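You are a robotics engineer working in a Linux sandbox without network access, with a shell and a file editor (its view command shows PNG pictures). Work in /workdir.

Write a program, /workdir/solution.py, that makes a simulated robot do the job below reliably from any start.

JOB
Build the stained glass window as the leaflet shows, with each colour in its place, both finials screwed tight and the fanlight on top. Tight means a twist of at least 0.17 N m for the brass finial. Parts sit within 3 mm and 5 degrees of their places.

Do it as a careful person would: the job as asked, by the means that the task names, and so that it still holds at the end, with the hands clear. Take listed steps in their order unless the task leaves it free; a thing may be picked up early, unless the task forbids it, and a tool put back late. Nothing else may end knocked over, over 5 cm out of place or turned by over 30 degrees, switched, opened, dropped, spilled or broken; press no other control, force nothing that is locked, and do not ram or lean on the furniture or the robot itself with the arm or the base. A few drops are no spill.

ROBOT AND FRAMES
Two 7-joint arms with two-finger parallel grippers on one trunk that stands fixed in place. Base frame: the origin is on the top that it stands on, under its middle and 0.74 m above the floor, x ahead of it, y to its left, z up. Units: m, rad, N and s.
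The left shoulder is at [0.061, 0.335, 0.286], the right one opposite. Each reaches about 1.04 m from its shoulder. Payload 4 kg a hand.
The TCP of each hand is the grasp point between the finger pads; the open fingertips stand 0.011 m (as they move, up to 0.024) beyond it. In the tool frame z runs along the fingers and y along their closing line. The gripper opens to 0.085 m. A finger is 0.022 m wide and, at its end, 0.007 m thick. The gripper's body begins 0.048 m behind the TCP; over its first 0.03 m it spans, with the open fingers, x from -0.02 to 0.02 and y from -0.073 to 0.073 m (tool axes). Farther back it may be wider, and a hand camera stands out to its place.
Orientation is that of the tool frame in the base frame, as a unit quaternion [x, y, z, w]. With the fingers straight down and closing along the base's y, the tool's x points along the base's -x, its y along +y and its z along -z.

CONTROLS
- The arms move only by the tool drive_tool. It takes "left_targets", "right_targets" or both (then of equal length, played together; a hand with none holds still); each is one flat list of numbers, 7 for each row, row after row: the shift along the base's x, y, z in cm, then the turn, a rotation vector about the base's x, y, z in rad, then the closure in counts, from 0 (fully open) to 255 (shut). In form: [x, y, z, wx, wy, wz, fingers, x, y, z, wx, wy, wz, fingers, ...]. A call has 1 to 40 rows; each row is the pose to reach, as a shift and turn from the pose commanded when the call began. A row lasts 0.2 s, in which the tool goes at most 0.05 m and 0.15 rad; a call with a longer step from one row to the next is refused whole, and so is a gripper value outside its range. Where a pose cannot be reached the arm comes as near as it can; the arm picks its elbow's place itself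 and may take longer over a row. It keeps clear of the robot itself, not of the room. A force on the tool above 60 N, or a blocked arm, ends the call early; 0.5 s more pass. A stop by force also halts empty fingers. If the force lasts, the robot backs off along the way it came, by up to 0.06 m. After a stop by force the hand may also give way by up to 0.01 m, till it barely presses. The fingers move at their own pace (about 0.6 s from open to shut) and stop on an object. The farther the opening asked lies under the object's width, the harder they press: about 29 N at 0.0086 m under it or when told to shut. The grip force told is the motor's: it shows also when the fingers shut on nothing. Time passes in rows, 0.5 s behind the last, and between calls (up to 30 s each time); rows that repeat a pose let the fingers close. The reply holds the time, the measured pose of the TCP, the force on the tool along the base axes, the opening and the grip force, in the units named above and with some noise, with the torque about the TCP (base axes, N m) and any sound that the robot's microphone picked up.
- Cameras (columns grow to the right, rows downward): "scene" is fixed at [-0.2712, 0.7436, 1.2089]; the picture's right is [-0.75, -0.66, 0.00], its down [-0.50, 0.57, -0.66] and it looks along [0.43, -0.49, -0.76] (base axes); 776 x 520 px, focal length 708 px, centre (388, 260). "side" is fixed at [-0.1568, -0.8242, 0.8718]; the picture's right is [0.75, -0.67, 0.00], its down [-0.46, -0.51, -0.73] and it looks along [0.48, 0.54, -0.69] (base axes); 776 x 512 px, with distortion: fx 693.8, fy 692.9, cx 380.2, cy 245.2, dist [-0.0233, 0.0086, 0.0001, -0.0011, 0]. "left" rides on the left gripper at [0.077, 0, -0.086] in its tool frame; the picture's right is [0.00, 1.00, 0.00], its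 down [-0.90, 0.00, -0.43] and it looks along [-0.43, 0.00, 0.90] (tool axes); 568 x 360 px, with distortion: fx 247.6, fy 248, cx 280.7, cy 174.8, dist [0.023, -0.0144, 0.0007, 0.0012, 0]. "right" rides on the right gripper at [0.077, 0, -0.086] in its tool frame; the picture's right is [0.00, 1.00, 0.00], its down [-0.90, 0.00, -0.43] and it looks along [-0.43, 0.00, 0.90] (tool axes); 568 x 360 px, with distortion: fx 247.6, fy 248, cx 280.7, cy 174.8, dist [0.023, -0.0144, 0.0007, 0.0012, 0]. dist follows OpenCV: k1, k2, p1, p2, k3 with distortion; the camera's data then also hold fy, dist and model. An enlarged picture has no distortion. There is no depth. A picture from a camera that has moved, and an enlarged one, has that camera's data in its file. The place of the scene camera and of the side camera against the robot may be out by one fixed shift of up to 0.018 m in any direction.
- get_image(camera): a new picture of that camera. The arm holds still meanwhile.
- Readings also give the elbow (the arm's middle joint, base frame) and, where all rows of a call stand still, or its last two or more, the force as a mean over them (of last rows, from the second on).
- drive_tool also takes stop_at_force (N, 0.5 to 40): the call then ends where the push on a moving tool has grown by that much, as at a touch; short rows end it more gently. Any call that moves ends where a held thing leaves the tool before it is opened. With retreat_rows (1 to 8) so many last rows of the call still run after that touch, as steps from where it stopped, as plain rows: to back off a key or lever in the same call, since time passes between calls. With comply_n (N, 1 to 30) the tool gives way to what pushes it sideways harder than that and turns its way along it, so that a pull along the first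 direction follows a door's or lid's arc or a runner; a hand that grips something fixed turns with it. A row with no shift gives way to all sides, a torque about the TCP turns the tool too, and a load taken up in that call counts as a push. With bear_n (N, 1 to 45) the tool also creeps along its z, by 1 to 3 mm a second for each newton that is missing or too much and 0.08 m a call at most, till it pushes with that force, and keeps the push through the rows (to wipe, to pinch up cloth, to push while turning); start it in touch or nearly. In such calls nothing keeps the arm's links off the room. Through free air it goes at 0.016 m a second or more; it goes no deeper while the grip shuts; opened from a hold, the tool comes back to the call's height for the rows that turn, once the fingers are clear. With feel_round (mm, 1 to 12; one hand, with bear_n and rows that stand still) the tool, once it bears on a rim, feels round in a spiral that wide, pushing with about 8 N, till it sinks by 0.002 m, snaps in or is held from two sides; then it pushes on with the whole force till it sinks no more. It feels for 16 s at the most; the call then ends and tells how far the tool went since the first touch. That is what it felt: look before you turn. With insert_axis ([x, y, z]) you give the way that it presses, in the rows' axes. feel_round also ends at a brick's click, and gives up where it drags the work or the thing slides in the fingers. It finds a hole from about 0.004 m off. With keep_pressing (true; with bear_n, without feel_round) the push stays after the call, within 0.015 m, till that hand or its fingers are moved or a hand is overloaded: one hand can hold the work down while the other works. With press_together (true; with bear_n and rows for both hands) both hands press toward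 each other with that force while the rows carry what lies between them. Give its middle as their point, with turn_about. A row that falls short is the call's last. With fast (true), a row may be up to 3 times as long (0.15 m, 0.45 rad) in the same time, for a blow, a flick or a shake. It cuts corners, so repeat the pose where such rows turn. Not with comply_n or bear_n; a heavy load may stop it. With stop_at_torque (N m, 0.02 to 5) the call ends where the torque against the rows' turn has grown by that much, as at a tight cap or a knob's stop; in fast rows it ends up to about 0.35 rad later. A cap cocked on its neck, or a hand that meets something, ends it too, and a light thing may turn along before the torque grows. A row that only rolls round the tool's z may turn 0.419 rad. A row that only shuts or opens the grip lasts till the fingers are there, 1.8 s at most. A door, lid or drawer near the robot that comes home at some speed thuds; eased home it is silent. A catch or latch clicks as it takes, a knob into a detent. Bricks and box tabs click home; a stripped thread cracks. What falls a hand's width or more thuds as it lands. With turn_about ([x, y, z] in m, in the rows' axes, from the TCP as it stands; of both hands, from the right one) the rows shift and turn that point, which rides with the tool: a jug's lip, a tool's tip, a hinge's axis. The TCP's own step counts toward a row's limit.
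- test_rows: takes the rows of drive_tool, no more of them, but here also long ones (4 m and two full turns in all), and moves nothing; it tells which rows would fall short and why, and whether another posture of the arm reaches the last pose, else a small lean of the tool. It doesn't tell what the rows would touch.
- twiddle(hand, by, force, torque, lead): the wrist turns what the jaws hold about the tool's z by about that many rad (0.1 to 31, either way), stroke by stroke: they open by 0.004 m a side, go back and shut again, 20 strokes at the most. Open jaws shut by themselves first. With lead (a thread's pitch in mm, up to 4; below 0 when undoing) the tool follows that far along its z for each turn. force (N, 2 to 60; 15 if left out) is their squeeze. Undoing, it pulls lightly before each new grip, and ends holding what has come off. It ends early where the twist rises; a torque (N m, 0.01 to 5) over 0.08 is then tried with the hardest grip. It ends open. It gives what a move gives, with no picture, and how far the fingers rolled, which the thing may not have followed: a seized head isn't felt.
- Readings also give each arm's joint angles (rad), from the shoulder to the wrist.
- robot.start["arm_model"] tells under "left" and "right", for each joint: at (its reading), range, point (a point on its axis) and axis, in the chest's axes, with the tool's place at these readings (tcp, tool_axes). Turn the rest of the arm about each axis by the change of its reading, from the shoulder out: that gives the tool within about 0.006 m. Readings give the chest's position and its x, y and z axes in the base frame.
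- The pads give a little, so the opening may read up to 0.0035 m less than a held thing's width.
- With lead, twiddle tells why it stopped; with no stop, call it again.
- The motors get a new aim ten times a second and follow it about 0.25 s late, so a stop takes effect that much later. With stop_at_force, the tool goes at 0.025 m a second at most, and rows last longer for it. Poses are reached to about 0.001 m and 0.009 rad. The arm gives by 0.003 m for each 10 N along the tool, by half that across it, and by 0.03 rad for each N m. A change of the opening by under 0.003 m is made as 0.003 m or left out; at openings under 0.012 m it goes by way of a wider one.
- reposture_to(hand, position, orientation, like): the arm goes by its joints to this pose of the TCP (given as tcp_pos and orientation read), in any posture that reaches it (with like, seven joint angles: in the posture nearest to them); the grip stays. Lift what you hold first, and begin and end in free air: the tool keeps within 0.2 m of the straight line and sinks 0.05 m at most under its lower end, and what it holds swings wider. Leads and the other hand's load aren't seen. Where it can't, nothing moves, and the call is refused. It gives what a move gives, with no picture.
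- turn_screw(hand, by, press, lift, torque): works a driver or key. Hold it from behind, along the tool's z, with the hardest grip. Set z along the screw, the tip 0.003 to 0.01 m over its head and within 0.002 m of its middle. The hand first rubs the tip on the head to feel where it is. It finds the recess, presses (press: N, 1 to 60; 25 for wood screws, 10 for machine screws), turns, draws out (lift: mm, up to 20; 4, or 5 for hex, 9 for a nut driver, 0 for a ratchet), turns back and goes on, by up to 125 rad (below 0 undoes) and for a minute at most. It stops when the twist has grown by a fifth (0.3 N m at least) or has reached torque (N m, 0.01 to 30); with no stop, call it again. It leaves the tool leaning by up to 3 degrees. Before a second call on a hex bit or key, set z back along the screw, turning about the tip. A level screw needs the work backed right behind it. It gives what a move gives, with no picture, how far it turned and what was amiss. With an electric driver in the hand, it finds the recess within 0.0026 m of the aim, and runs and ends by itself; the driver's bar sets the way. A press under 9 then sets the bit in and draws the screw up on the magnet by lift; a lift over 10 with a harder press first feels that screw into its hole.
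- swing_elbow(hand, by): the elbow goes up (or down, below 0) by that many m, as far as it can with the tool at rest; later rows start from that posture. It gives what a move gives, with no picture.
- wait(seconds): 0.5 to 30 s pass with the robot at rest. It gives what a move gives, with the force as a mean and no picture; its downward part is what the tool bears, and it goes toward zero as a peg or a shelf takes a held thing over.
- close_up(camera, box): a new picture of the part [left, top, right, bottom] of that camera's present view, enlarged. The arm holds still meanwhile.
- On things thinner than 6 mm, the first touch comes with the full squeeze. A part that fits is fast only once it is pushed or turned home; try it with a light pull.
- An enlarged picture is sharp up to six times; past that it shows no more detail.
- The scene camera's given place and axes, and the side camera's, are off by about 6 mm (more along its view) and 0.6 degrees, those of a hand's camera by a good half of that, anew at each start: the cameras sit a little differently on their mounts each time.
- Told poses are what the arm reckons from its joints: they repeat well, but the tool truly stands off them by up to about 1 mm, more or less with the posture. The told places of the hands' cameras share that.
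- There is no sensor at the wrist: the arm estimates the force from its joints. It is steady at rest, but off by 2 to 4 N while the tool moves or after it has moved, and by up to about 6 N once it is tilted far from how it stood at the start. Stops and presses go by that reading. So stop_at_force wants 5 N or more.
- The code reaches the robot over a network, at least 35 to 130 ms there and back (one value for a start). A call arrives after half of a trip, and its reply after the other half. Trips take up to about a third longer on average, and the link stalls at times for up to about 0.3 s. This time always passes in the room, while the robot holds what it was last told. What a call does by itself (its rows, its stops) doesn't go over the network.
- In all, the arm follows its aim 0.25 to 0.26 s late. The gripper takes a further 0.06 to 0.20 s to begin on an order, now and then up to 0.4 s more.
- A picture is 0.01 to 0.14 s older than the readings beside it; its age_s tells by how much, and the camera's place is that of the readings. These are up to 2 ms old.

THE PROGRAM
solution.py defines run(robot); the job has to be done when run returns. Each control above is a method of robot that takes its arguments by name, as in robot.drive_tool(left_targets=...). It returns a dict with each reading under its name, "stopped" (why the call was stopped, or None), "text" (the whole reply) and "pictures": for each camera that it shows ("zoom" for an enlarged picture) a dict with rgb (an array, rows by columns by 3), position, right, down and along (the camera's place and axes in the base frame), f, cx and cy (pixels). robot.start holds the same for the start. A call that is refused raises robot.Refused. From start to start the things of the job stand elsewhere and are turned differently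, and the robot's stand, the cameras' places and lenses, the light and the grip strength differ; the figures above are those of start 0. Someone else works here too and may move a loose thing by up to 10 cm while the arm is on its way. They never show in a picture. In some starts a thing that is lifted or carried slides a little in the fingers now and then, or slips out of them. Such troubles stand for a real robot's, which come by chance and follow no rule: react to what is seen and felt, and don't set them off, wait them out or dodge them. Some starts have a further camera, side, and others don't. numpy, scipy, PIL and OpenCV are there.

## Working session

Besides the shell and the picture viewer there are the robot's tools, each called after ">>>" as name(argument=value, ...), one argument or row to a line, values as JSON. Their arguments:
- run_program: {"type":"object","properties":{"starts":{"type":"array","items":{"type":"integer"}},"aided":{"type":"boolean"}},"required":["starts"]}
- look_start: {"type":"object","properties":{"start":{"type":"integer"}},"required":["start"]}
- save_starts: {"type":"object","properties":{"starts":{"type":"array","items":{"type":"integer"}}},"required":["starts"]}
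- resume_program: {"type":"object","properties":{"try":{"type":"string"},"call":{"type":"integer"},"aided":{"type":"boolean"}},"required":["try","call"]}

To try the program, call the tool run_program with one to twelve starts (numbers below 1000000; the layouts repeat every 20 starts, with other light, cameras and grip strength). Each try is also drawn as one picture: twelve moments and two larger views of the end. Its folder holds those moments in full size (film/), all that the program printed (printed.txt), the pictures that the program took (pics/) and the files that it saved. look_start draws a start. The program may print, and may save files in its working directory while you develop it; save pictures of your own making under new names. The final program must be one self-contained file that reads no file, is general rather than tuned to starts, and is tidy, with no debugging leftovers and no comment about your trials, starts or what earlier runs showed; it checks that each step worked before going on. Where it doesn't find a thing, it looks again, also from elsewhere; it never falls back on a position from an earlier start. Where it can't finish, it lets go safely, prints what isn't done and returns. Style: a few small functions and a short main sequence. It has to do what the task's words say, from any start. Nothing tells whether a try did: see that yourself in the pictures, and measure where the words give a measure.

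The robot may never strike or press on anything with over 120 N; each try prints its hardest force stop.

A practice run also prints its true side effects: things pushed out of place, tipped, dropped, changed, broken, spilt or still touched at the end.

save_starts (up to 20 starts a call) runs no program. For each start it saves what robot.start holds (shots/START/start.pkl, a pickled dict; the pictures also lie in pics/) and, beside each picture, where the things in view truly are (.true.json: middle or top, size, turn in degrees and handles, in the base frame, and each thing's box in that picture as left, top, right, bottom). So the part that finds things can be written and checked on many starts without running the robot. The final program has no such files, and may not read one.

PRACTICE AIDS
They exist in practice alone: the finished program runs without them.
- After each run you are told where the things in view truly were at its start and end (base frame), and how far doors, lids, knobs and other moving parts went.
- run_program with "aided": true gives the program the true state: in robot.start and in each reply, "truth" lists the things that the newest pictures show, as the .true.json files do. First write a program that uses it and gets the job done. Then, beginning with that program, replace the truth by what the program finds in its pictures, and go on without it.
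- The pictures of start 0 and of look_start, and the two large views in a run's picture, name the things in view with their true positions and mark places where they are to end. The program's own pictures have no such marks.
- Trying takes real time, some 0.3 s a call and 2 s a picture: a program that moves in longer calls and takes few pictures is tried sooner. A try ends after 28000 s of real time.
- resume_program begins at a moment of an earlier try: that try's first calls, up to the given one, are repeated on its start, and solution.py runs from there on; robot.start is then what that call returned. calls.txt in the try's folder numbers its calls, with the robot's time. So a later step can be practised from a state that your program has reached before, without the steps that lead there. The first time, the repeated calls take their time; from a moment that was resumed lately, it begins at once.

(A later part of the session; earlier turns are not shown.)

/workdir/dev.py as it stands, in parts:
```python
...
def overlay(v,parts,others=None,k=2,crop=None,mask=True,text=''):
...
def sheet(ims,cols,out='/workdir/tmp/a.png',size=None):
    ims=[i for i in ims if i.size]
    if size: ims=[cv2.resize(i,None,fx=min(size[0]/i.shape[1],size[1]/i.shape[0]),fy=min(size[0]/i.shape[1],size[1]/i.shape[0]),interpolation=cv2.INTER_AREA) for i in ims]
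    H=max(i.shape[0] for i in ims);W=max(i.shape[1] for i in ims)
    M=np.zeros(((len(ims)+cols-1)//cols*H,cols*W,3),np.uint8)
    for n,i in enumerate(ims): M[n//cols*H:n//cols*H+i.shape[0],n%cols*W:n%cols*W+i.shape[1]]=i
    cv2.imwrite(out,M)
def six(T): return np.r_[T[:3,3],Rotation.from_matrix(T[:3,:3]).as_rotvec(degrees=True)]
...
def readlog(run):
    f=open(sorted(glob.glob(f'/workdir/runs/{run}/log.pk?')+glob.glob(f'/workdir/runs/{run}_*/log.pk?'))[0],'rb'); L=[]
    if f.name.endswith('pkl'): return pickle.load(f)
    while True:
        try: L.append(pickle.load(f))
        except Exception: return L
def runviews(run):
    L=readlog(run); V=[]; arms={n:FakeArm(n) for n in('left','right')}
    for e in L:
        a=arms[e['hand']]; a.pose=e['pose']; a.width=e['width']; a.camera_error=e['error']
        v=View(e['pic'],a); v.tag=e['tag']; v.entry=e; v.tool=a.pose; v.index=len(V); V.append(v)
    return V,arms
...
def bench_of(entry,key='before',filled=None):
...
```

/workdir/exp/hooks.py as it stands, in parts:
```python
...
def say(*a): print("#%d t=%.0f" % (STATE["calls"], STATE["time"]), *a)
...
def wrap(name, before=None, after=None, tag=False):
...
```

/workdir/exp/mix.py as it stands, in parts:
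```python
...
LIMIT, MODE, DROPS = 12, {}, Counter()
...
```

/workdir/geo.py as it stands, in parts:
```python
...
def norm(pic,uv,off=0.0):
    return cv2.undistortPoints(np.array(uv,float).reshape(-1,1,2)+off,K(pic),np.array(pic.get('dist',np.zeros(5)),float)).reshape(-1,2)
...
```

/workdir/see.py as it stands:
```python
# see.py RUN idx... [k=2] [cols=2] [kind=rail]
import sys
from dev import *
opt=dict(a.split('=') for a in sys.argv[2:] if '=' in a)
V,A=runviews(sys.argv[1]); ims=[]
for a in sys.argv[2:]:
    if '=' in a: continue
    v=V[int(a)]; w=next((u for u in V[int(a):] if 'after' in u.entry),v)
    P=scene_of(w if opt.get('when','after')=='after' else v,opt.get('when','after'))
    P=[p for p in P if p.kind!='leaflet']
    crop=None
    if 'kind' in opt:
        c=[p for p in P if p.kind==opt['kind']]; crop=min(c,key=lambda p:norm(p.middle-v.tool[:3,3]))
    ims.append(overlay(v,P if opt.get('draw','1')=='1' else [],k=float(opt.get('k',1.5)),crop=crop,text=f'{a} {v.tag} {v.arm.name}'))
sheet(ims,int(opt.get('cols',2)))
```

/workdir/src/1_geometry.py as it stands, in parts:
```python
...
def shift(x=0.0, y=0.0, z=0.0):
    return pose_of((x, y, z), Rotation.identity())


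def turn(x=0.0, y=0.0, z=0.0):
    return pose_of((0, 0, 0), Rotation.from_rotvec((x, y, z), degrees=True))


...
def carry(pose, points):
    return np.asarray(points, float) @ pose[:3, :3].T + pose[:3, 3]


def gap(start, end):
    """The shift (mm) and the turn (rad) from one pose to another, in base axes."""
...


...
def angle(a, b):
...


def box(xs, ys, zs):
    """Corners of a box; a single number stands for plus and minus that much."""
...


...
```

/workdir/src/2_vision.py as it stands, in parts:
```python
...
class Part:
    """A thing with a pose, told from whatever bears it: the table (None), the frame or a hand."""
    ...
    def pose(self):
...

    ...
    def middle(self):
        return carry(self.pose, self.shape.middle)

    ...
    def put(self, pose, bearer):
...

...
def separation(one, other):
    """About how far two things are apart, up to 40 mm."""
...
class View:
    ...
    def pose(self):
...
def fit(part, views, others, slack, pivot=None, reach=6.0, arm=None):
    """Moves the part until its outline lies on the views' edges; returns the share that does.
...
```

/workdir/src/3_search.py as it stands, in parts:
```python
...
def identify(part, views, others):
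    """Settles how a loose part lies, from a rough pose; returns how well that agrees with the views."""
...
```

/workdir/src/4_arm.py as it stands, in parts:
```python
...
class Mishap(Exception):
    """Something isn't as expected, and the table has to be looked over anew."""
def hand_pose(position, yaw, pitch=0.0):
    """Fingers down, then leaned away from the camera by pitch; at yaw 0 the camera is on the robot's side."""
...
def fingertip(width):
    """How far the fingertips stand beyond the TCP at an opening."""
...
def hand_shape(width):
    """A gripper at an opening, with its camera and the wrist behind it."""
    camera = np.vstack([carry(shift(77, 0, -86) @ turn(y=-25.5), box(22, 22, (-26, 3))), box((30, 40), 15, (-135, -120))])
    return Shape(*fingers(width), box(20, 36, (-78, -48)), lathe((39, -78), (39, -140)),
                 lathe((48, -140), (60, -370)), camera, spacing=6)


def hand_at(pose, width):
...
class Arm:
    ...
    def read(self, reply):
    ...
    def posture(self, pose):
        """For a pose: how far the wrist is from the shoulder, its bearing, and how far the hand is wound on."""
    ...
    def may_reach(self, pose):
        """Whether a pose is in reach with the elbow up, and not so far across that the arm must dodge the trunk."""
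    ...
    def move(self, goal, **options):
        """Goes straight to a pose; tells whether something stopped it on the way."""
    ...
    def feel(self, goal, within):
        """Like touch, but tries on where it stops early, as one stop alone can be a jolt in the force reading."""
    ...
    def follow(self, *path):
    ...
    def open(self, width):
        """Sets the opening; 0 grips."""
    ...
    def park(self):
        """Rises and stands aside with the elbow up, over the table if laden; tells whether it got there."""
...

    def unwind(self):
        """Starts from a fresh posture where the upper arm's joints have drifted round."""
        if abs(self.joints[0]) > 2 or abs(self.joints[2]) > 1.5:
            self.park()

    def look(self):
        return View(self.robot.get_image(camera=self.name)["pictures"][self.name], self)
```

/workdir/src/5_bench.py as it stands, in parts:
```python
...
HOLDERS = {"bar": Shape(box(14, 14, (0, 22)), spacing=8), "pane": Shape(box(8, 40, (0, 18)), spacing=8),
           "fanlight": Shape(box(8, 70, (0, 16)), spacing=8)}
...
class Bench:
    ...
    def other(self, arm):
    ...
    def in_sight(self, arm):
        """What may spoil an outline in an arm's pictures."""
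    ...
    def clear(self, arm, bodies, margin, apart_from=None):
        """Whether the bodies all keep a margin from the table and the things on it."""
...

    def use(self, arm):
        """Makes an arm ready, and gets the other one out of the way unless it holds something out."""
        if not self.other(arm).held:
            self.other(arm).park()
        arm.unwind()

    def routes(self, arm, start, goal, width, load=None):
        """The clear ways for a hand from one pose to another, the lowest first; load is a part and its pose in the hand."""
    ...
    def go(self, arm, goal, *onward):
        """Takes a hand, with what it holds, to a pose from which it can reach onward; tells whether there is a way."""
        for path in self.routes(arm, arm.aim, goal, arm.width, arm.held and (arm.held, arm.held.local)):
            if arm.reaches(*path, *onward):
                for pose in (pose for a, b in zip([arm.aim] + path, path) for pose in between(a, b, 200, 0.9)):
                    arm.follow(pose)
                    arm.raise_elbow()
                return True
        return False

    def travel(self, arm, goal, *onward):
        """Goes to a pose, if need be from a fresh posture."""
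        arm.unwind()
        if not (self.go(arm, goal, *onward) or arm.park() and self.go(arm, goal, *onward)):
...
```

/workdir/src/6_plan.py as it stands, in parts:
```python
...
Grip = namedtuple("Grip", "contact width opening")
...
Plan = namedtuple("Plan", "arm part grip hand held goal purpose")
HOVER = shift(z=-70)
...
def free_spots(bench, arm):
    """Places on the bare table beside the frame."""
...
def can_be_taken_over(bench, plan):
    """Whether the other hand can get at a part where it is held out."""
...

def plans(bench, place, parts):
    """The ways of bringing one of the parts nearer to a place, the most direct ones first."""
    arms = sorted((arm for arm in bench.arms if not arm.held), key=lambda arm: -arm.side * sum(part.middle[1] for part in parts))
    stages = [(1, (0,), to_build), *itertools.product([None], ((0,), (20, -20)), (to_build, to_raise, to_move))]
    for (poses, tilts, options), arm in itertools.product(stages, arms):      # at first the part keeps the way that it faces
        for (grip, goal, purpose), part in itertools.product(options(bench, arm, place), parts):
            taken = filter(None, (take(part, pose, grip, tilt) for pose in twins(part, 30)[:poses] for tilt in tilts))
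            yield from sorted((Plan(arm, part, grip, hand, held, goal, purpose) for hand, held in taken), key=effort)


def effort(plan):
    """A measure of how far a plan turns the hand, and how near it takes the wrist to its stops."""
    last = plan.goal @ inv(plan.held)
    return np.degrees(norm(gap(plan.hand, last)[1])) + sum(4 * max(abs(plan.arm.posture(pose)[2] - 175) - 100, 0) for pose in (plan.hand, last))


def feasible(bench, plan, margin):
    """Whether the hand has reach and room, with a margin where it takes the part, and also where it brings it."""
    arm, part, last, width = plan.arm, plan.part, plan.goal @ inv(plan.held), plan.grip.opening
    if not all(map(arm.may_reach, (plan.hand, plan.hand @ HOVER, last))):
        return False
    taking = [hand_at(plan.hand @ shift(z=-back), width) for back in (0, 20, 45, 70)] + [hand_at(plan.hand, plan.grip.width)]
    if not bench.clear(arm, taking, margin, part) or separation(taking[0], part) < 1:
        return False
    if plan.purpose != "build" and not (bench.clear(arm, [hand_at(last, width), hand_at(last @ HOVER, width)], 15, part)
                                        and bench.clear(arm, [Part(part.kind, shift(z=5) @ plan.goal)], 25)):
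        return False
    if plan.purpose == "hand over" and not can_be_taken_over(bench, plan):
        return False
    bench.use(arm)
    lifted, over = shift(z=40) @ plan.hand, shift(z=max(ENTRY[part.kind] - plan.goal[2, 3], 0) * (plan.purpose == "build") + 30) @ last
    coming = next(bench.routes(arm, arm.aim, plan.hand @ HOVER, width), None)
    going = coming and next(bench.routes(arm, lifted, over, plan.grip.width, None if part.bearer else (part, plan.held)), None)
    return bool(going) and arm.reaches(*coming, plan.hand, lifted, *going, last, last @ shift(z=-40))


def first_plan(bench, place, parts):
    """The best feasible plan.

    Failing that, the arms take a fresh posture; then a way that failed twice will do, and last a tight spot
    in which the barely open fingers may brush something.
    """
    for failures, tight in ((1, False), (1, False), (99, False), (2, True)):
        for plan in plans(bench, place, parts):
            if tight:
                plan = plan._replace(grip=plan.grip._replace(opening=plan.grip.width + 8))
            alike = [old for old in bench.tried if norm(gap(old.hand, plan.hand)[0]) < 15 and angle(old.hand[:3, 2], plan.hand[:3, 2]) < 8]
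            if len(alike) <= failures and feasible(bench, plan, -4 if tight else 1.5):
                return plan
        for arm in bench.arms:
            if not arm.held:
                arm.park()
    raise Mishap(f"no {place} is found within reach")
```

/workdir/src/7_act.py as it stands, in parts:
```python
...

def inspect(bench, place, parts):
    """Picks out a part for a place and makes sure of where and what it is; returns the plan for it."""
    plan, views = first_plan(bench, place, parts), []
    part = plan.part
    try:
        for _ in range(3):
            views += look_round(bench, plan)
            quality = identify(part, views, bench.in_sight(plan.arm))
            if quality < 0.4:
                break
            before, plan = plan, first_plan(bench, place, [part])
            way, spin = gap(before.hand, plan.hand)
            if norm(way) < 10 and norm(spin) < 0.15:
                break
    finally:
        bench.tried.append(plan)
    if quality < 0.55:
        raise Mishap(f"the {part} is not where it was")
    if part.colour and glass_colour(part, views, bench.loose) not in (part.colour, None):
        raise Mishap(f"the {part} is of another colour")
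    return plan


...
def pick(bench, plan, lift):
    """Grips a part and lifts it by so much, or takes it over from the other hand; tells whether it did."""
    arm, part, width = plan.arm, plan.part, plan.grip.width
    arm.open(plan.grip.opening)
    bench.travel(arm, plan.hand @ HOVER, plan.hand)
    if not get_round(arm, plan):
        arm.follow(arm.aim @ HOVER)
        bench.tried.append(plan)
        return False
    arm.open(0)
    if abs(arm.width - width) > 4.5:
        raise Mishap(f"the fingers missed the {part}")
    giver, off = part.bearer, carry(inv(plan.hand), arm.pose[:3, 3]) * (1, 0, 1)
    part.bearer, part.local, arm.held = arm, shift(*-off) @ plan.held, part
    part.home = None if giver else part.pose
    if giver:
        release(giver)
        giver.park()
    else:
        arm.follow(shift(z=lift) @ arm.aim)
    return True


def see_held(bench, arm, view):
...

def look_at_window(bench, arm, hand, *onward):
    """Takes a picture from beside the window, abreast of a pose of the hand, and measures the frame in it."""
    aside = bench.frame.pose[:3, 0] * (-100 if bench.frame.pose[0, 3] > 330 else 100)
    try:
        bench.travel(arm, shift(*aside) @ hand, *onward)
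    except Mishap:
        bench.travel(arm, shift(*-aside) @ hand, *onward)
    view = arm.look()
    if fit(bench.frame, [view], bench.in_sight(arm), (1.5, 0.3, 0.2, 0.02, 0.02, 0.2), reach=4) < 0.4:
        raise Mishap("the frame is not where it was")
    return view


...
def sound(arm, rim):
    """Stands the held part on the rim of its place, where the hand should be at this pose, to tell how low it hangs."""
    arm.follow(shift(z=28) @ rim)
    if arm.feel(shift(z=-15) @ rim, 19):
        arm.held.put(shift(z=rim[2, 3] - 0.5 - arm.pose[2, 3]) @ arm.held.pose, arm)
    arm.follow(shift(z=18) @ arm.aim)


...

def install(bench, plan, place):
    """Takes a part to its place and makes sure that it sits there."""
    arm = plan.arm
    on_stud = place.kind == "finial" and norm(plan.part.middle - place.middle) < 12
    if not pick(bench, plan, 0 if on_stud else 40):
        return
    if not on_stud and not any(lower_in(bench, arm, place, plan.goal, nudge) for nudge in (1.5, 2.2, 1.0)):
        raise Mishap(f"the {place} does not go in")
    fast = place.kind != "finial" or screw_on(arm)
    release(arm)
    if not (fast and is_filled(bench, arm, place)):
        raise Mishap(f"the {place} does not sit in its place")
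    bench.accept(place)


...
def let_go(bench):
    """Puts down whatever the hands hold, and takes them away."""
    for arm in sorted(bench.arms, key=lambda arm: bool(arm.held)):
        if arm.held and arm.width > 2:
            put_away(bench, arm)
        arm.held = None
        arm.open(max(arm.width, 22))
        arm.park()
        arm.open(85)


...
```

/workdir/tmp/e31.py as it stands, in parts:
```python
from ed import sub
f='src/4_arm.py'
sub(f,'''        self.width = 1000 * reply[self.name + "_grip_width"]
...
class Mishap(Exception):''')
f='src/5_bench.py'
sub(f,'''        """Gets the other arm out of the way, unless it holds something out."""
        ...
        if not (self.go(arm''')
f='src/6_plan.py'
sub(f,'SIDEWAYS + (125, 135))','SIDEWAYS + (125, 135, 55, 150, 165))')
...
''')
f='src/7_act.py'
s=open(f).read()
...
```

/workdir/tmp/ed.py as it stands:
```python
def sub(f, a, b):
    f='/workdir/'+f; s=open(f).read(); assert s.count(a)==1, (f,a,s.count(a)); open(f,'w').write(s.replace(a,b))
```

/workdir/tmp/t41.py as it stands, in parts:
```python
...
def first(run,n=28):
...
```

```bash
cd /workdir && PYTHONPATH=tmp python3 - <<'EOF'
from ed import sub
# D: camera model, withdraw
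sub('src/4_arm.py','box(22, 22, (-26, 3))','box(26, 26, (-32, 3))')
sub('src/4_arm.py','''    def unwind(self):
        """Starts from a fresh posture where the upper arm's joints have drifted round."""
        if abs(self.joints[0]) > 2 or abs(self.joints[2]) > 1.5:
            self.park()

''','''    def is_wound_up(self):
        """Whether the upper arm's joints have drifted round."""
        return abs(self.joints[0]) > 2 or abs(self.joints[2]) > 1.5

''')
sub('src/5_bench.py','''    def use(self, arm):
        """Makes an arm ready, and gets the other one out of the way unless it holds something out."""
        if not self.other(arm).held:
            self.other(arm).park()
        arm.unwind()
''','''    def withdraw(self, arm):
        """Parks an arm, after a step aside where the rising hand might catch under something."""
        for margin, step in itertools.product((8, 2), np.array([(0, 0), (12, 0), (-12, 0), (0, 12), (0, -12)])):
            if self.clear(arm, (hand_at(shift(*step, z) @ arm.aim, arm.width) for z in range(0, 250, 20)), margin, arm.held):
                arm.follow(shift(*step) @ arm.aim)
                break
        return arm.park()

    def use(self, arm):
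        """Makes an arm ready, and gets the other one out of the way unless it holds something out."""
        if not self.other(arm).held:
            self.withdraw(self.other(arm))
        if arm.is_wound_up():
            self.withdraw(arm)
''')
sub('src/5_bench.py','''        arm.unwind()
        if not (self.go(arm, goal, *onward) or arm.park() and self.go(arm, goal, *onward)):
''','''        if arm.is_wound_up():
            self.withdraw(arm)
        if not (self.go(arm, goal, *onward) or self.withdraw(arm) and self.go(arm, goal, *onward)):
''')
sub('src/7_act.py','        giver.park()\n','        bench.withdraw(giver)\n')
sub('src/7_act.py','''        arm.open(max(arm.width, 22))
        arm.park()
''','''        arm.open(max(arm.width, 22))
        bench.withdraw(arm)
''')
sub('src/7_act.py','''    if arm.feel(shift(z=-15) @ rim, 19):
        arm.held.put(shift(z=rim[2, 3] - 0.5 - arm.pose[2, 3]) @ arm.held.pose, arm)
    arm.follow(shift(z=18) @ arm.aim)
''','''    hang = arm.pose[2, 3] + 0.5 - rim[2, 3] if arm.feel(shift(z=-15) @ rim, 19) else 0
    arm.follow(shift(z=18) @ arm.aim)
    if hang > 20:
        raise Mishap(f"the {arm.held} meets something over its place")
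    arm.held.put(shift(z=-hang) @ arm.held.pose, arm)
''')
# A
sub('src/7_act.py','''def inspect(bench, place, parts):''','''def square_up(bench, bar):
    """Turns a bar in its holder square to the row of holders, which tells its turn better than its outline does."""
    row = [thing.middle[:2] for thing in bench.fixtures if thing.shape is HOLDERS["bar"]]
    if len(row) > 1 and bar.pose[2, 2] > 0.98 and norm(row - bar.middle[:2], axis=1).min() < 6:
        x, y, _ = inv(bar.pose)[:3, :2] @ max((a - b for a, b in itertools.combinations(row, 2)), key=norm)
        if abs(x) < 0.2 * abs(y):
            bar.put(bar.pose @ turn(z=-np.degrees(x / y)), None)


def inspect(bench, place, parts):''')
sub('src/7_act.py','''            if quality < 0.4:
                break
''','''            if quality < 0.4:
                break
            if part.kind == "bar" and not part.bearer:
                square_up(bench, part)
''')
sub('src/7_act.py','''    else:
        arm.follow(shift(z=lift) @ arm.aim)
    return True
''','''        return True
    if part.kind == "bar" and part.pose[2, 2] > 0.98:      # a twisted tenon jams, and would lift the tray
        arm.follow(*[shift(*part.middle) @ turn(z=yaw) @ shift(*-part.middle) @ arm.aim for yaw in (2, -2, 0)])
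    arm.follow(shift(z=lift) @ arm.aim)
    return True
''')
# first_plan
sub('src/6_plan.py','''def feasible(bench, plan, margin):
    """Whether the hand has reach and room, with a margin where it takes the part, and also where it brings it."""
''','''def has_room(bench, plan, margin):
    """Whether the hand has room, with a margin where it takes the part, and also where it brings it."""
''')
sub('src/6_plan.py','''    if plan.purpose == "hand over" and not can_be_taken_over(bench, plan):
        return False
    bench.use(arm)
''','''    return plan.purpose != "hand over" or can_be_taken_over(bench, plan)


def in_reach(bench, plan):
    """Whether the arm, from where it is, has a way to the part and on with it."""
    arm, part, last = plan.arm, plan.part, plan.goal @ inv(plan.held)
    bench.use(arm)
''')
sub('src/6_plan.py','''plan.hand @ HOVER, width), None)''','''plan.hand @ HOVER, plan.grip.opening), None)''')
s=open('src/6_plan.py').read()
i=s.index('def first_plan')
s=s[:i]+'''def first_plan(bench, place, parts):
    """The best plan with room and reach.

    Where the first few are out of reach, the arms take a fresh posture. Failing any, the part is drawn out into
    the open; then a way that failed twice will do, and last a tight spot in which the fingers may brush something.
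    """
    def failures(plan):
        return sum(norm(gap(old.hand, plan.hand)[0]) < 15 and angle(old.hand[:3, 2], plan.hand[:3, 2]) < 8 for old in bench.tried)

    for source, allowed, margin, count in ((plans, 1, 1.5, 12), (plans, 1, 1.5, None), (drags, 1, 1.5, None),
                                           (plans, 99, 1.5, None), (tight_plans, 2, -4, None)):
        roomy = (plan for plan in source(bench, place, parts) if failures(plan) <= allowed and has_room(bench, plan, margin))
        for plan in itertools.islice(roomy, count):
            if in_reach(bench, plan):
                return plan
        for arm in bench.arms:
            if not arm.held:
                bench.withdraw(arm)
    raise Mishap(f"no {place} is found within reach")
'''
s=s.replace('''def effort(plan):''','''def tight_plans(bench, place, parts):
    return (plan._replace(grip=plan.grip._replace(opening=plan.grip.width + 8)) for plan in plans(bench, place, parts))


def drags(bench, place, parts):
    """The ways of drawing a lying part along the table, with the shut fingertips on its top."""
    for part, way, yaw in itertools.product(parts, range(0, 360, 45), (90, 270, 180)):
        top = (*part.middle[:2], carry(part.pose, part.shape.corners)[:, 2].max() + 3)
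        if top[2] < 45:
            hand = shift(*top) @ turn(z=way) @ turn(y=15) @ hand_pose((0, 0, fingertip(0)), yaw - way)
            goal = shift(*carry(turn(z=way), (55, 0, 0))) @ part.pose
            for arm in sorted(bench.arms, key=lambda arm: -arm.side * top[1]):
                yield Plan(arm, part, Grip(None, 0, 0), hand, inv(hand) @ part.pose, goal, "drag")


def effort(plan):''')
open('src/6_plan.py','w').write(s)
sub('src/7_act.py','''def look_at_window(''','''def drag(bench, plan):
    """Bears on a lying part with the shut fingertips and draws it along."""
    arm, part = plan.arm, plan.part
    bench.travel(arm, plan.hand @ HOVER, plan.hand)
    arm.feel(plan.hand @ shift(z=15), 16)
    arm.move(plan.goal @ inv(part.pose) @ arm.aim, bear_n=8)
    arm.follow(arm.aim @ HOVER)
    bench.withdraw(arm)
    part.put(plan.goal, None)


def look_at_window(''')
sub('src/7_act.py','''        install(bench, plan, place)
    elif pick(''','''        install(bench, plan, place)
    elif plan.purpose == "drag":
        drag(bench, plan)
    elif pick(''')
EOF
W=200 ./pr 031_start68 'unreachable' | sed -n '/#268/,/#405/p' | head -30; grep -n "" runs/031_start68/calls.txt | sed -n '270,290p' | cut -c1-120
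```

```text
#268 t=417 inspected bar q 0.69 moved [ 0.2 -1.5 -0.3] turned 1 4 up [ 0.04 -1.   -0.01]  pics 59 60
#271 t=439 pick right bar [324. -55.  10.] hand over approach [ 0.34  0.02 -0.94] cam [-0.04  1.    0.01] goal [542. -84.  92.]
#278 t=481     drive_tool stopped in row 2 (right hand): the force on the tool changed by as muc []
the fingers missed the bar
#314 t=525     posture reposture_to left [-2.42 -0.71 -2.08  0.64 -0.96  2.01  1.56] [258.2 134.  601.9] -> [-0.82  0.15  0.08  1.3  -0.01  1.69  0.9 ] [100.1 379.9 702. ] tcp moved [-225.9  601.4   -
#343 t=554 sits in survey bar False 0.02
#343 t=554 survey: frame [391.76  25.86  -0.72] leaflet [ 527.47 -408.32   -1.08] 17 loose of 17 pic 78
#343 t=554      fanlight [495. 309.  51.] up [ 0.01 -0.    1.  ] 0.87 
#343 t=554      finial [290. 275.  26.] up [-0.01 -0.01  1.  ] 0.91 
#343 t=554      finial [261. 355.  20.] up [-0.    0.01  1.  ] 0.69 
#343 t=554      rail [381. 428.  29.] up [ 0.   -0.22  0.98] 0.84 
#343 t=554      bar [331. -53.  11.] up [-0.01 -1.   -0.01] 0.7 
#343 t=554 ==== place bar [60.5  6. ]
no bar is found within reach
#405 t=646 sits in survey bar False 0.04
270:270 438.8 s reposture_to
271:271 468.8 s test_rows
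272:272 469.6 s drive_tool
273:273 469.7 s test_rows
274:274 472.0 s drive_tool
275:275 473.5 s drive_tool
276:276 475.5 s drive_tool
277:277 477.3 s drive_tool
278:278 480.9 s drive_tool
279:279 481.8 s drive_tool
280:280 482.6 s drive_tool
281:281 483.7 s drive_tool
282:282 485.7 s drive_tool
283:283 488.5 s drive_tool
284:284 493.2 s reposture_to
285:285 494.4 s drive_tool
286:286 494.4 s test_rows
287:287 497.4 s drive_tool
288:288 497.4 s get_image
289:289 497.5 s test_rows
290:290 500.2 s drive_tool
```

```bash
cd /workdir && PYTHONPATH=tmp python3 - <<'EOF'
from ed import sub
s=open('src/6_plan.py').read()
i=s.index('def drags('); j=s.index('def effort(')
s=s[:i]+'''def drags(bench, place, parts):
    """The ways of drawing a lying part toward a free spot, with the shut fingertips on its top."""
    for part in parts:
        top = np.array([*part.middle[:2], carry(part.pose, part.shape.corners)[:, 2].max() + 3])
        ways = sorted(((spot - top)[:2] for arm in bench.arms for spot in free_spots(bench, arm)), key=norm)
        for arm, (x, y), yaw in itertools.product(sorted(bench.arms, key=lambda arm: -arm.side * top[1]), ways, (90, 270, 180)):
            x, y = np.array([x, y]) / np.hypot(x, y)
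            hand = shift(*top) @ turn(-15 * y, 15 * x) @ hand_pose((0, 0, fingertip(0)), yaw)
            if top[2] < 40 and bench.clear(arm, [Part(part.kind, shift(25 * x, 25 * y, 5) @ part.pose)], 3, part):
                yield Plan(arm, part, Grip(None, 0, 0), hand, inv(hand) @ part.pose, shift(55 * x, 55 * y) @ part.pose, "drag")


'''+s[j:]
open('src/6_plan.py','w').write(s)
sub('src/6_plan.py','''and bench.clear(arm, [Part(part.kind, shift(z=5) @ plan.goal)], 25)):''','''and bench.clear(arm, [Part(part.kind, shift(z=5) @ plan.goal)], 25, part if plan.purpose == "drag" else None)):''')
EOF
cat >> exp/mix.py <<'EOF'
def _prebuilt(r, m, b, views):
    for _ in range(MODE.pop("built", 0)): b.built.append(b.open_places.pop(0))
wrap("find_frame", after=_prebuilt)
wrap("drag", tag=True, before=lambda b, p: say("drag", p.arm.name, p.part, p.part.middle.round(), "->", Part(p.part.kind, p.goal).middle.round()))
wrap("square_up", before=lambda b, bar: bar.pose, after=lambda r, m, b, bar: say("   squared by %.1f" % six(inv(m) @ bar.pose)[5]))
EOF
cat > tmp/t73.py <<'EOF'
import sys,time
from dev import *
L=readlog('031_start68'); e=L[78]; b=bench_of(e,'after')
for a in b.arms: a.pose=a.aim=a.rest
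b.withdraw=lambda arm:True
parts=[p for p in b.loose if p.kind=='bar']; print([p.middle for p in parts])
t=time.time()
p=first_plan(b,b.open_places[2],parts); print(p.arm.name,p.purpose,p.grip.opening,p.hand,p.goal,time.time()-t)
EOF
./py tmp/t73.py
```

```text
[array([323.54, -55.46,   9.61])]
right hand over 26 [[ -0.04   0.94   0.34 316.17]
 [  1.     0.03   0.02 -52.61]
 [  0.01   0.34  -0.94  29.57]
 [  0.     0.     0.     1.  ]] [[  1.    -0.     0.   541.67]
 [ -0.     0.71   0.71 -83.67]
 [ -0.    -0.71   0.71  92.43]
 [  0.     0.     0.     1.  ]] 45.35521984100342
```

```bash
cd /workdir && PYTHONPATH=tmp python3 - <<'EOF'
from ed import sub
sub('src/6_plan.py','''    if plan.purpose != "build" and not (bench.clear(arm, [hand_at(last, width), hand_at(last @ HOVER, width)], 15, part)
                                        and bench.clear(arm, [Part(part.kind, shift(z=5) @ plan.goal)], 25, part if plan.purpose == "drag" else None)):
        return False
''','''    if plan.purpose != "build" and not bench.clear(arm, [hand_at(last, width), hand_at(last @ HOVER, width)], 15, part):
        return False
    if plan.purpose in ("set down", "hand over") and not bench.clear(arm, [Part(part.kind, shift(z=5) @ plan.goal)], 25):
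        return False
''')
sub('src/6_plan.py','''        ways = sorted(((spot - top)[:2] for arm in bench.arms for spot in free_spots(bench, arm)), key=norm)
        for arm, (x, y), yaw in itertools.product(sorted(bench.arms, key=lambda arm: -arm.side * top[1]), ways, (90, 270, 180)):
            x, y = np.array([x, y]) / np.hypot(x, y)
            hand = shift(*top) @ turn(-15 * y, 15 * x) @ hand_pose((0, 0, fingertip(0)), yaw)
            if top[2] < 40 and bench.clear(arm, [Part(part.kind, shift(25 * x, 25 * y, 5) @ part.pose)], 3, part):
                yield Plan(arm, part, Grip(None, 0, 0), hand, inv(hand) @ part.pose, shift(55 * x, 55 * y) @ part.pose, "drag")
''','''        ways = sorted(((spot - top)[:2] for arm in bench.arms for spot in free_spots(bench, arm) if top[2] < 40), key=norm)
        for arm, (x, y) in itertools.product(free_arms(bench, [part]), (way / norm(way) for way in ways)):
            if all(bench.clear(arm, [Part(part.kind, shift(far * x, far * y, 5) @ part.pose)], far / 4, part) for far in (20, 55)):
                for hand in (shift(*top) @ turn(-15 * y, 15 * x) @ hand_pose((0, 0, fingertip(0)), yaw) for yaw in (90, 270, 180)):
                    yield Plan(arm, part, Grip(None, 0, 0), hand, inv(hand) @ part.pose, shift(55 * x, 55 * y) @ part.pose, "drag")
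''')
sub('src/6_plan.py','''def plans(bench, place, parts):
    """The ways of bringing one of the parts nearer to a place, the most direct ones first."""
    arms = sorted((arm for arm in bench.arms if not arm.held), key=lambda arm: -arm.side * sum(part.middle[1] for part in parts))
''','''def free_arms(bench, parts):
    """The arms that hold nothing, the one on the parts' side first."""
    return sorted((arm for arm in bench.arms if not arm.held), key=lambda arm: -arm.side * sum(part.middle[1] for part in parts))


def plans(bench, place, parts):
    """The ways of bringing one of the parts nearer to a place, the most direct ones first."""
''')
sub('src/6_plan.py','itertools.product(stages, arms):','itertools.product(stages, free_arms(bench, parts)):')
sub('src/6_plan.py','''        for arm in bench.arms:
            if not arm.held:
                bench.withdraw(arm)
''','''        for arm in free_arms(bench, parts):
            bench.withdraw(arm)
''')
EOF
sed -i "s/e=L\[78\]; b=bench_of(e,'after')/e=L[79]; b=bench_of(e,'before')/" tmp/t73.py; ./py tmp/t73.py; ./mk 'dict({"*": dict(built=2, skip=["pane","rail","finial","fanlight"])})'
```

```text
[array([330.77, -53.32,  11.14])]Traceback (most recent call last):
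  File "/workdir/tmp/t73.py", line 8, in <module>
    p=first_plan(b,b.open_places[2],parts); print(p.arm.name,p.purpose,p.grip.opening,p.hand,p.goal,time.time()-t)
  File "sol", line 1058, in first_plan
dev.Mishap: no bar is found within reach
```

```bash
cd /workdir && cat > tmp/t74.py <<'EOF'
import sys,time
from dev import *
L=readlog('031_start68'); e=L[79]; b=bench_of(e,'before')
for a in b.arms: a.pose=a.aim=a.rest
b.withdraw=lambda arm:True
parts=[p for p in b.loose if p.kind=='bar']; part=parts[0]
for far in (0,20,55):
    P=Part('bar',shift(-far,0,5)@part.pose)
    print(far,[(t.kind,round(separation(P,t),1)) for t in b.in_sight(b.arms[0])+b.fixtures if separation(P,t)<40])
for p in list(drags(b,None,parts))[:12]:
    h=hand_at(p.hand,0)
    print(p.arm.name,(p.goal-part.pose)[:2,3],has_room(b,p,1.5),[p.arm.may_reach(x) for x in (p.hand,p.hand@HOVER)],round(separation(h,part),1),[(t.kind,round(separation(h,t),1)) for t in b.in_sight(p.arm)+b.fixtures if separation(h,t)<40])
EOF
./py tmp/t74.py
```

```text
0 [('frame', np.float64(28.6)), ('bar', np.float64(34.6)), ('bar', np.float64(34.8)), ('bar', np.float64(-4.3)), ('slab', np.float64(-0.8))]
20 [('bar', np.float64(2.6)), ('slab', np.float64(18.6))]
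55 [('bar', np.float64(36.9))]
right [-51.97  17.99] False [np.True_, np.True_] 0.6 [('frame', np.float64(21.6)), ('bar', np.float64(9.4)), ('bar', np.float64(38.1)), ('bar', np.float64(0.6)), ('slab', np.float64(3.1))]
right [-51.97  17.99] False [np.True_, np.True_] 0.6 [('frame', np.float64(21.6)), ('bar', np.float64(9.4)), ('bar', np.float64(38.1)), ('bar', np.float64(0.6)), ('slab', np.float64(3.1))]
right [-51.97  17.99] False [np.True_, np.True_] 1.0 [('frame', np.float64(16.0)), ('bar', np.float64(-17.2)), ('bar', np.float64(31.5)), ('bar', np.float64(1.0)), ('slab', np.float64(2.6))]
right [-41.83  35.71] False [np.True_, np.True_] 0.4 [('frame', np.float64(25.6)), ('bar', np.float64(5.2)), ('bar', np.float64(28.0)), ('bar', np.float64(0.4)), ('slab', np.float64(3.1))]
right [-41.83  35.71] False [np.True_, np.True_] 0.4 [('frame', np.float64(25.6)), ('bar', np.float64(5.2)), ('bar', np.float64(28.0)), ('bar', np.float64(0.4)), ('slab', np.float64(3.1))]
right [-41.83  35.71] False [np.True_, np.True_] 0.9 [('frame', np.float64(23.2)), ('bar', np.float64(-16.9)), ('bar', np.float64(18.3)), ('bar', np.float64(0.9)), ('slab', np.float64(1.6))]
right [-42.67 -34.7 ] False [np.True_, np.True_] 0.6 [('frame', np.float64(4.9)), ('bar', np.float64(8.4)), ('bar', np.float64(0.6)), ('slab', np.float64(2.8))]
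right [-42.67 -34.7 ] False [np.True_, np.True_] 0.6 [('frame', np.float64(4.9)), ('bar', np.float64(8.4)), ('bar', np.float64(39.7)), ('bar', np.float64(0.6)), ('slab', np.float64(2.8))]
right [-42.67 -34.7 ] False [np.True_, np.True_] 0.9 [('frame', np.float64(-14.2)), ('bar', np.float64(1.9)), ('bar', np.float64(0.9)), ('slab', np.float64(1.7))]
right [-25.74  48.6 ] False [np.True_, np.True_] 0.2 [('frame', np.float64(26.2)), ('bar', np.float64(-0.9)), ('bar', np.float64(22.5)), ('bar', np.float64(0.2)), ('slab', np.float64(2.8))]
right [-25.74  48.6 ] False [np.True_, np.True_] 0.2 [('frame', np.float64(26.2)), ('bar', np.float64(-0.9)), ('bar', np.float64(22.5)), ('bar', np.float64(0.2)), ('slab', np.float64(2.8))]
right [-25.74  48.6 ] False [np.True_, np.True_] 1.1 [('frame', np.float64(28.0)), ('bar', np.float64(-17.2)), ('bar', np.float64(9.3)), ('bar', np.float64(1.1)), ('slab', np.float64(1.1))]
```

```bash
cd /workdir && PYTHONPATH=tmp python3 - <<'EOF'
from ed import sub
sub('src/6_plan.py','[:, 2].max() + 3])','[:, 2].max() + 8])')
sub('src/6_plan.py','if top[2] < 40)','if top[2] < 45)')
sub('src/7_act.py','arm.feel(plan.hand @ shift(z=15), 16)','arm.feel(plan.hand @ shift(z=20), 20)')
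EOF
./py tmp/t73.py; ./mk 'dict({"*": dict(built=2, skip=["pane","rail","finial","fanlight"])})'
```

```text
[array([330.77, -53.32,  11.14])]
right drag 0 [[ -0.01  -0.97   0.24 324.9 ]
 [ -1.    -0.01  -0.08 -51.29]
 [  0.08  -0.24  -0.97  53.13]
 [  0.     0.     0.     1.  ]] [[  0.98   0.19  -0.01 279.67]
 [ -0.01  -0.01  -1.    57.92]
 [ -0.19   0.98  -0.01  11.7 ]
 [  0.     0.     0.     1.  ]] 26.633994817733765
```

>>> resume_program(
  try="031_start68",
  call=284,
)

```text
start 68: the program ran to its end; ended at 2064 s after 957 calls; force stops 0; side effects: none; picture: runs/033_start68/film.png
truly, at the start (base frame, m): orosi window frame middle [0.391, 0.026, 0.103], turned -91.0 degrees; grooved bar middle [0.39, 0.37, 0.102], turned -90.0 degrees; grooved bar middle [0.39, 0.31, 0.102], turned -90.0 degrees; grooved bar middle [0.39, 0.25, 0.102], turned -90.0 degrees; red pane middle [0.405, -0.42, 0.033], turned -90.0 degrees; blue pane middle [0.405, -0.5, 0.033], turned -90.0 degrees; blue pane middle [0.48, -0.5, 0.033], turned -90.0 degrees; red pane middle [0.48, -0.34, 0.033], turned -90.0 degrees; yellow pane middle [0.33, -0.34, 0.033], turned -90.0 degrees; green pane middle [0.255, -0.42, 0.033], turned -90.0 degrees; green pane middle [0.33, -0.42, 0.033], turned -90.0 degrees; yellow pane middle [0.48, -0.42, 0.033], turned -90.0 degrees; blue pane middle [0.405, -0.34, 0.033], turned -90.0 degrees; red pane middle [0.255, -0.34, 0.033], turned -90.0 degrees; red pane middle [0.33, -0.5, 0.033], turned -90.0 degrees; blue pane middle [0.254, -0.5, 0.033], turned -90.0 degrees
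truly, at the end (base frame, m): orosi window frame middle [0.392, 0.026, 0.103], turned -91.0 degrees; grooved bar middle [0.392, 0.026, 0.1], turned -91.0 degrees; grooved bar middle [0.331, -0.054, 0.009], turned 172.0 degrees; grooved bar middle [0.391, -0.035, 0.1], turned -91.0 degrees; red pane middle [0.405, -0.42, 0.033], turned -90.0 degrees; blue pane middle [0.405, -0.5, 0.033], turned -90.0 degrees; blue pane middle [0.48, -0.5, 0.033], turned -90.0 degrees; red pane middle [0.48, -0.34, 0.033], turned -90.0 degrees; yellow pane middle [0.33, -0.34, 0.033], turned -90.0 degrees; green pane middle [0.255, -0.42, 0.033], turned -90.0 degrees; green pane middle [0.33, -0.42, 0.033], turned -90.0 degrees; yellow pane middle [0.48, -0.42, 0.033], turned -90.0 degrees; blue pane middle [0.405, -0.34, 0.033], turned -90.0 degrees; red pane middle [0.255, -0.34, 0.033], turned -90.0 degrees; red pane middle [0.33, -0.5, 0.033], turned -90.0 degrees; blue pane middle [0.254, -0.5, 0.033], turned -90.0 degrees
```

```bash
cd /workdir; W=200 ./pr 033 | head -40
```

```text
--- /workdir/runs/033_start68
#75 t=584 calibrated left 0.78 [ 2.16  0.17 -6.01  0.04 -0.39  0.07] [392.14  25.49  -0.26  -0.02  -0.01  -0.74]
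#88 t=614 calibrated right 0.8 [ 2.65  3.86 -7.55 -0.3  -0.18 -0.25] [391.55  26.28  -0.2   -0.02   0.    -0.62]
#88 t=614 survey: frame [391.55  26.28  -0.62] leaflet [ 528.72 -407.2     0.8 ] 17 loose of 17 pic 27
#88 t=614      bar [331. -54.  10.] up [-0.01 -1.    0.  ] 0.71 
#88 t=614      rail [381. 427.  30.] up [-0.01 -0.25  0.97] 0.73 
#88 t=614      fanlight [495. 309.  51.] up [ 0.01 -0.    1.  ] 0.86 
#88 t=614      finial [290. 275.  26.] up [ 0.04 -0.04  1.  ] 0.94 
#88 t=614      finial [261. 355.  20.] up [-0.24  0.94 -0.24] 0.73 
#88 t=614      green pane [ 329. -420.   31.] up [0.01 0.   1.  ] 0.56 
#88 t=614      yellow pane [ 480. -420.   31.] up [-0.02  0.01  1.  ] 0.52 
#88 t=614 ==== place bar [60.5  6. ]
#95 t=654     posture swing_elbow right [-1.22 -0.68 -1.57  2.26 -0.73  0.8  -1.49] [-44.  -81.3 608.8] -> [-1.85 -0.22 -2.61  2.28  0.23  0.56 -2.54] [  70. -233.  695.] tcp moved [-0.3 -0.9  0. ]
#95 t=654     swing_elbow  ['right hand out of reach, approached as far as the arm can: row 1']
#101 t=669     posture reposture_to right [-1.58 -0.28 -2.45  1.22  0.07  1.62 -2.47] [  43.9 -207.8  689.2] -> [-0.81  0.15  0.1   1.3  -0.02  1.7   0.9 ] [ 101.1 -379.9  702.2] tcp moved [  -2.8 -63
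#107 t=679     posture swing_elbow right [-1.31 -0.75 -1.88  2.07 -0.72  0.78 -1.78] [-28.2 -50.9 588. ] -> [-1.82 -0.44 -2.7   2.08  0.12  0.58 -2.6 ] [  88.  -149.2  665. ] tcp moved [ 0.2 -0.3  0.5
#107 t=679     swing_elbow  ['right hand out of reach, approached as far as the arm can: row 1']
#108 t=679 inspected bar q 0.39 moved [-3.   0.1  4.1] turned 3 66 up [ 0.02 -1.   -0.03]  pics 28 30
the bar is not where it was
#113 t=695     posture reposture_to right [-1.57 -0.13 -2.45  1.38  0.15  1.57 -2.45] [  43.1 -269.   701.9] -> [-0.81  0.15  0.09  1.29 -0.01  1.7   0.89] [ 100.8 -380.9  701. ] tcp moved [  -7.7 -57
#172 t=756     posture reposture_to right [-2.53 -0.81 -2.11  0.36 -1.1   2.04  1.23] [ 304.1 -140.8  572.1] -> [-0.81  0.15  0.09  1.3  -0.01  1.69  0.9 ] [ 100.2 -379.9  701.9] tcp moved [-263.3 -63
#172 t=756 sits in survey bar False 0.04
#172 t=756 survey: frame [391.96  25.73  -0.74] leaflet [ 528.72 -407.2     0.8 ] 17 loose of 17 pic 48
#172 t=756      bar [331. -54.  10.] up [-0.01 -1.    0.  ] 0.74 
#172 t=756      rail [381. 428.  28.] up [-0.   -0.23  0.97] 0.8 
#172 t=756      fanlight [496. 309.  51.] up [0. 0. 1.] 0.91 
#172 t=756      finial [291. 275.  25.] up [-0.01 -0.04  1.  ] 0.97 
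#172 t=756      finial [262. 356.  17.] up [-0.18  0.95 -0.27] 0.75 
#172 t=756 ==== place bar [60.5  6. ]
#179 t=796     posture swing_elbow right [-1.21 -0.69 -1.55  2.26 -0.74  0.81 -1.48] [-46.8 -77.  605.1] -> [-1.71 -0.24 -2.44  2.27  0.14  0.56 -2.44] [  58.1 -223.   692.9] tcp moved [-0.1 -0.1  0. 
#179 t=796     swing_elbow  ['right hand out of reach, approached as far as the arm can: row 1']
#185 t=812     posture reposture_to right [-1.58 -0.28 -2.46  1.22  0.07  1.62 -2.47] [  44.  -209.   689.1] -> [-0.8   0.15  0.11  1.3  -0.02  1.69  0.9 ] [  99.9 -377.9  702. ] tcp moved [  -2.9 -63
#191 t=823     posture swing_elbow right [-1.32 -0.74 -1.91  2.06 -0.69  0.77 -1.81] [-25.  -55.2 593.1] -> [-2.02 -0.42 -2.97  2.09  0.33  0.6  -2.81] [ 118.  -168.1  670.2] tcp moved [ 0.1 -0.4  1. 
#191 t=823     swing_elbow  ['right hand out of reach, approached as far as the arm can: row 1']
#192 t=823 inspected bar q 0.44 moved [-0.8  0.8  2.2] turned 1 59 up [-0.01 -1.   -0.01]  pics 49 51
#192 t=823    squared by -0.0
#194 t=854     posture reposture_to right [-1.59 -0.13 -2.48  1.38  0.16  1.57 -2.46] [  43.9 -269.8  702. ] -> [-0.83  0.15  0.07  1.3  -0.01  1.69  0.9 ] [  99.9 -380.9  702.1] tcp moved [  -7.6 -57
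the bar is not where it was
#228 t=910     posture reposture_to left [-2.42 -0.71 -2.08  0.64 -0.97  2.02  1.56] [259.  134.  601.1] -> [-0.84  0.15  0.05  1.3  -0.01  1.69  0.9 ] [ 98.  380.1 702.2] tcp moved [-225.7  601.1   -
#257 t=937 sits in survey bar False 0.02
```

```bash
cd /workdir && ./py see.py 033_start68 28 29 30 31 k=1.2 && ./sm 033 1 | cut -c1-200 | head -30; grep -c "not where" runs/033_start68/printed.txt; grep inspected runs/033_start68/printed.txt | cut -c1-120
```

```text
033_start68 t=2064 ! ! ! ! ! ! ! ! ! ! ! ! ! real 2406 MB 252 cpu 964
      #108 t=679 inspected bar q 0.39 moved [-3. 0.1 4.1] turned 3 66 up [ 0.02 -1. -0.03] pics 28 30
   !! the bar is not where it was
      #192 t=823 squared by -0.0
   !! the bar is not where it was
      #567 t=1495 ==== place bar [60.5 6. ]
   !! no bar is found within reach
      #709 t=1706 ==== place bar [60.5 6. ]
   !! no bar is found within reach
   !! ENOUGH
6
#108 t=679 inspected bar q 0.39 moved [-3.   0.1  4.1] turned 3 66 up [ 0.02 -1.   -0.03]  pics 28 30
#192 t=823 inspected bar q 0.44 moved [-0.8  0.8  2.2] turned 1 59 up [-0.01 -1.   -0.01]  pics 49 51
#273 t=983 inspected bar q 0.3 moved [0.1 0.5 2.1] turned 1 121 up [-0.   -1.   -0.01]  pics 70 72
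#353 t=1101 inspected bar q 0.46 moved [ -9.8 -12.6  10. ] turned 178 47 up [-0.01  1.    0.03]  pics 91 93
#377 t=1191 inspected bar q 0.4 moved [ 0.5 13.4 -0.4] turned 178 178 up [-0.01 -1.   -0.01]  pics 91 96
#461 t=1328 inspected bar q 0.53 moved [-9.7 32.6  8.8] turned 178 45 up [0.01 1.   0.01]  pics 115 117
#484 t=1382 inspected bar q 0.46 moved [ -0.1 -35.9  -0.5] turned 0 90 up [0.01 1.   0.01]  pics 115 120
#502 t=1416 inspected bar q 0.45 moved [-0.   0.3  0. ] turned 180 179 up [-0.01 -1.   -0.  ]  pics 115 123
#645 t=1636 inspected bar q 0.29 moved [-0.6  0.8  2.6] turned 1 120 up [-0.   -1.   -0.02]  pics 160 162
```

View /workdir/tmp/a.png

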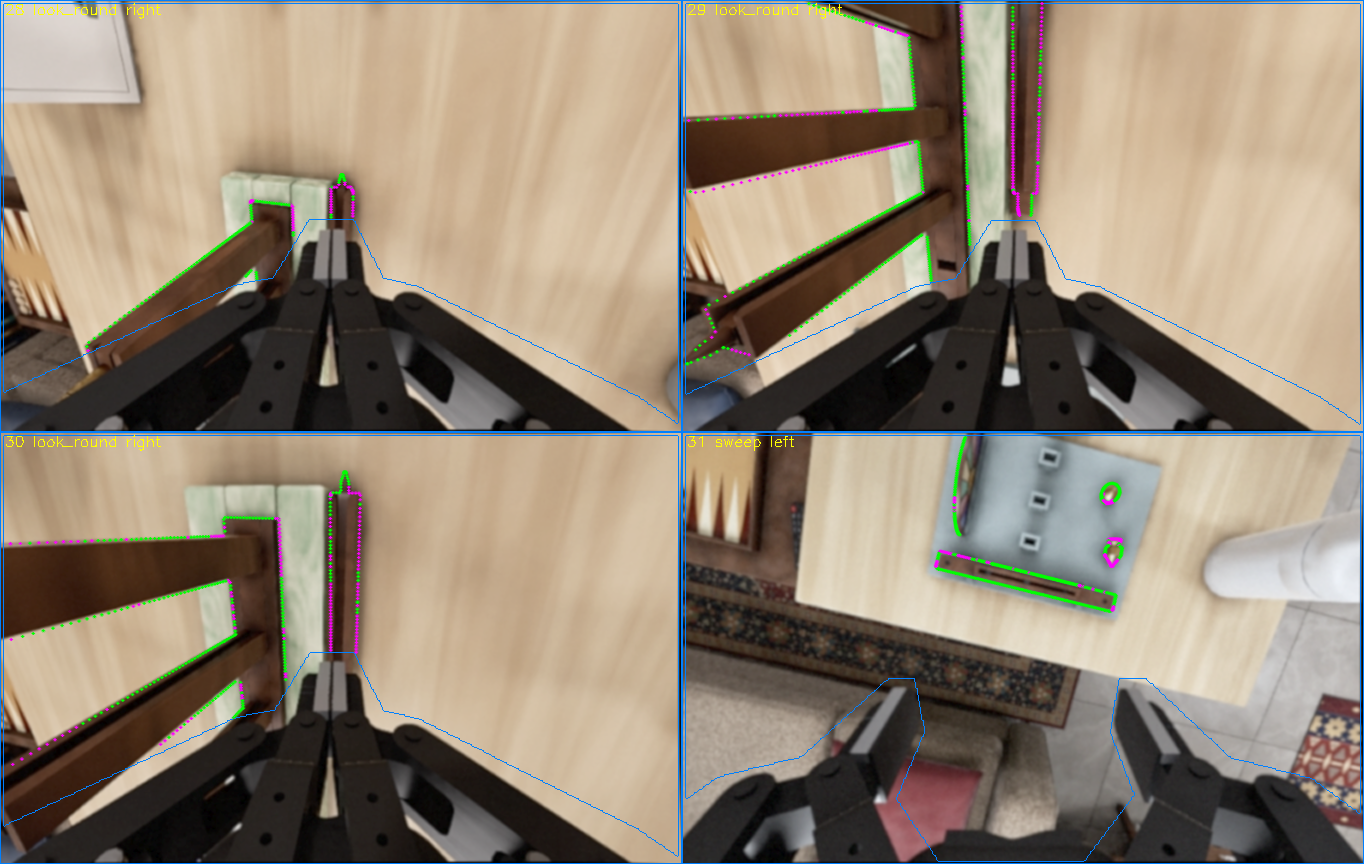

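```bash
cd /workdir && grep calibrated runs/031_start68/printed.txt | cut -c1-120; cat > tmp/t75.py <<'EOF'
from dev import *
V,A=runviews('033_start68')
b=bench_of(V[28].entry,'before'); part=[p for p in b.loose if p.kind=='bar'][0]; p0=part.pose.copy()
print(six(p0), part.pose[:3,:3])
others=[b.frame,*b.built,*b.loose]
views=V[28:31]
A['right'].camera_error=V[28].entry['error']
for err in (V[28].entry['error'], readlog('031_start68')[60]['error']):
    A['right'].camera_error=err
    part.local=p0.copy(); print(fit(part,views,others,(5,5,5,10,10,10)), part.middle, part.pose[2,:3])
    part.local=p0.copy(); print(identify(part,views,others), part.middle, part.pose[2,:3])
    part.local=p0.copy(); print(identify(part,V[:31],others), part.middle, part.pose[2,:3])
ims=[overlay(v,[part],others,k=4,crop=part) for v in views]
sheet(ims,3)
EOF
./py tmp/t75.py
```

```text
#79 t=108 calibrated left 0.86 [ 2.12  0.18 -6.39  0.03 -0.37  0.04] [391.38  25.39  -0.31  -0.    -0.03  -0.97]
#92 t=137 calibrated right 0.89 [ 2.48  4.43 -7.99 -0.23 -0.19 -0.23] [390.62  26.27  -0.21   0.01  -0.02  -0.91]
[ 332.23   39.69    9.75    6.3  -123.64  123.62] [[-0.99 -0.11 -0.01]
 [ 0.01  0.   -1.  ]
 [ 0.11 -0.99  0.  ]]
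0.3669724770642202 [329.83 -53.54   7.87] [-0.18 -0.98  0.01]
0.3885542168674699 [328.19 -53.48  13.85] [ 0.95 -0.3  -0.03]
0.6679712981082844 [331.14 -53.53   9.8 ] [ 0.12 -0.99  0.  ]
0.37349397590361444 [329.79 -53.47   8.04] [-0.19 -0.98  0.02]
0.43730886850152906 [329.32 -53.42  16.49] [-0.94  0.35 -0.06]
0.6605981794538361 [331.08 -53.59   9.91] [ 0.12 -0.99  0.  ]
```

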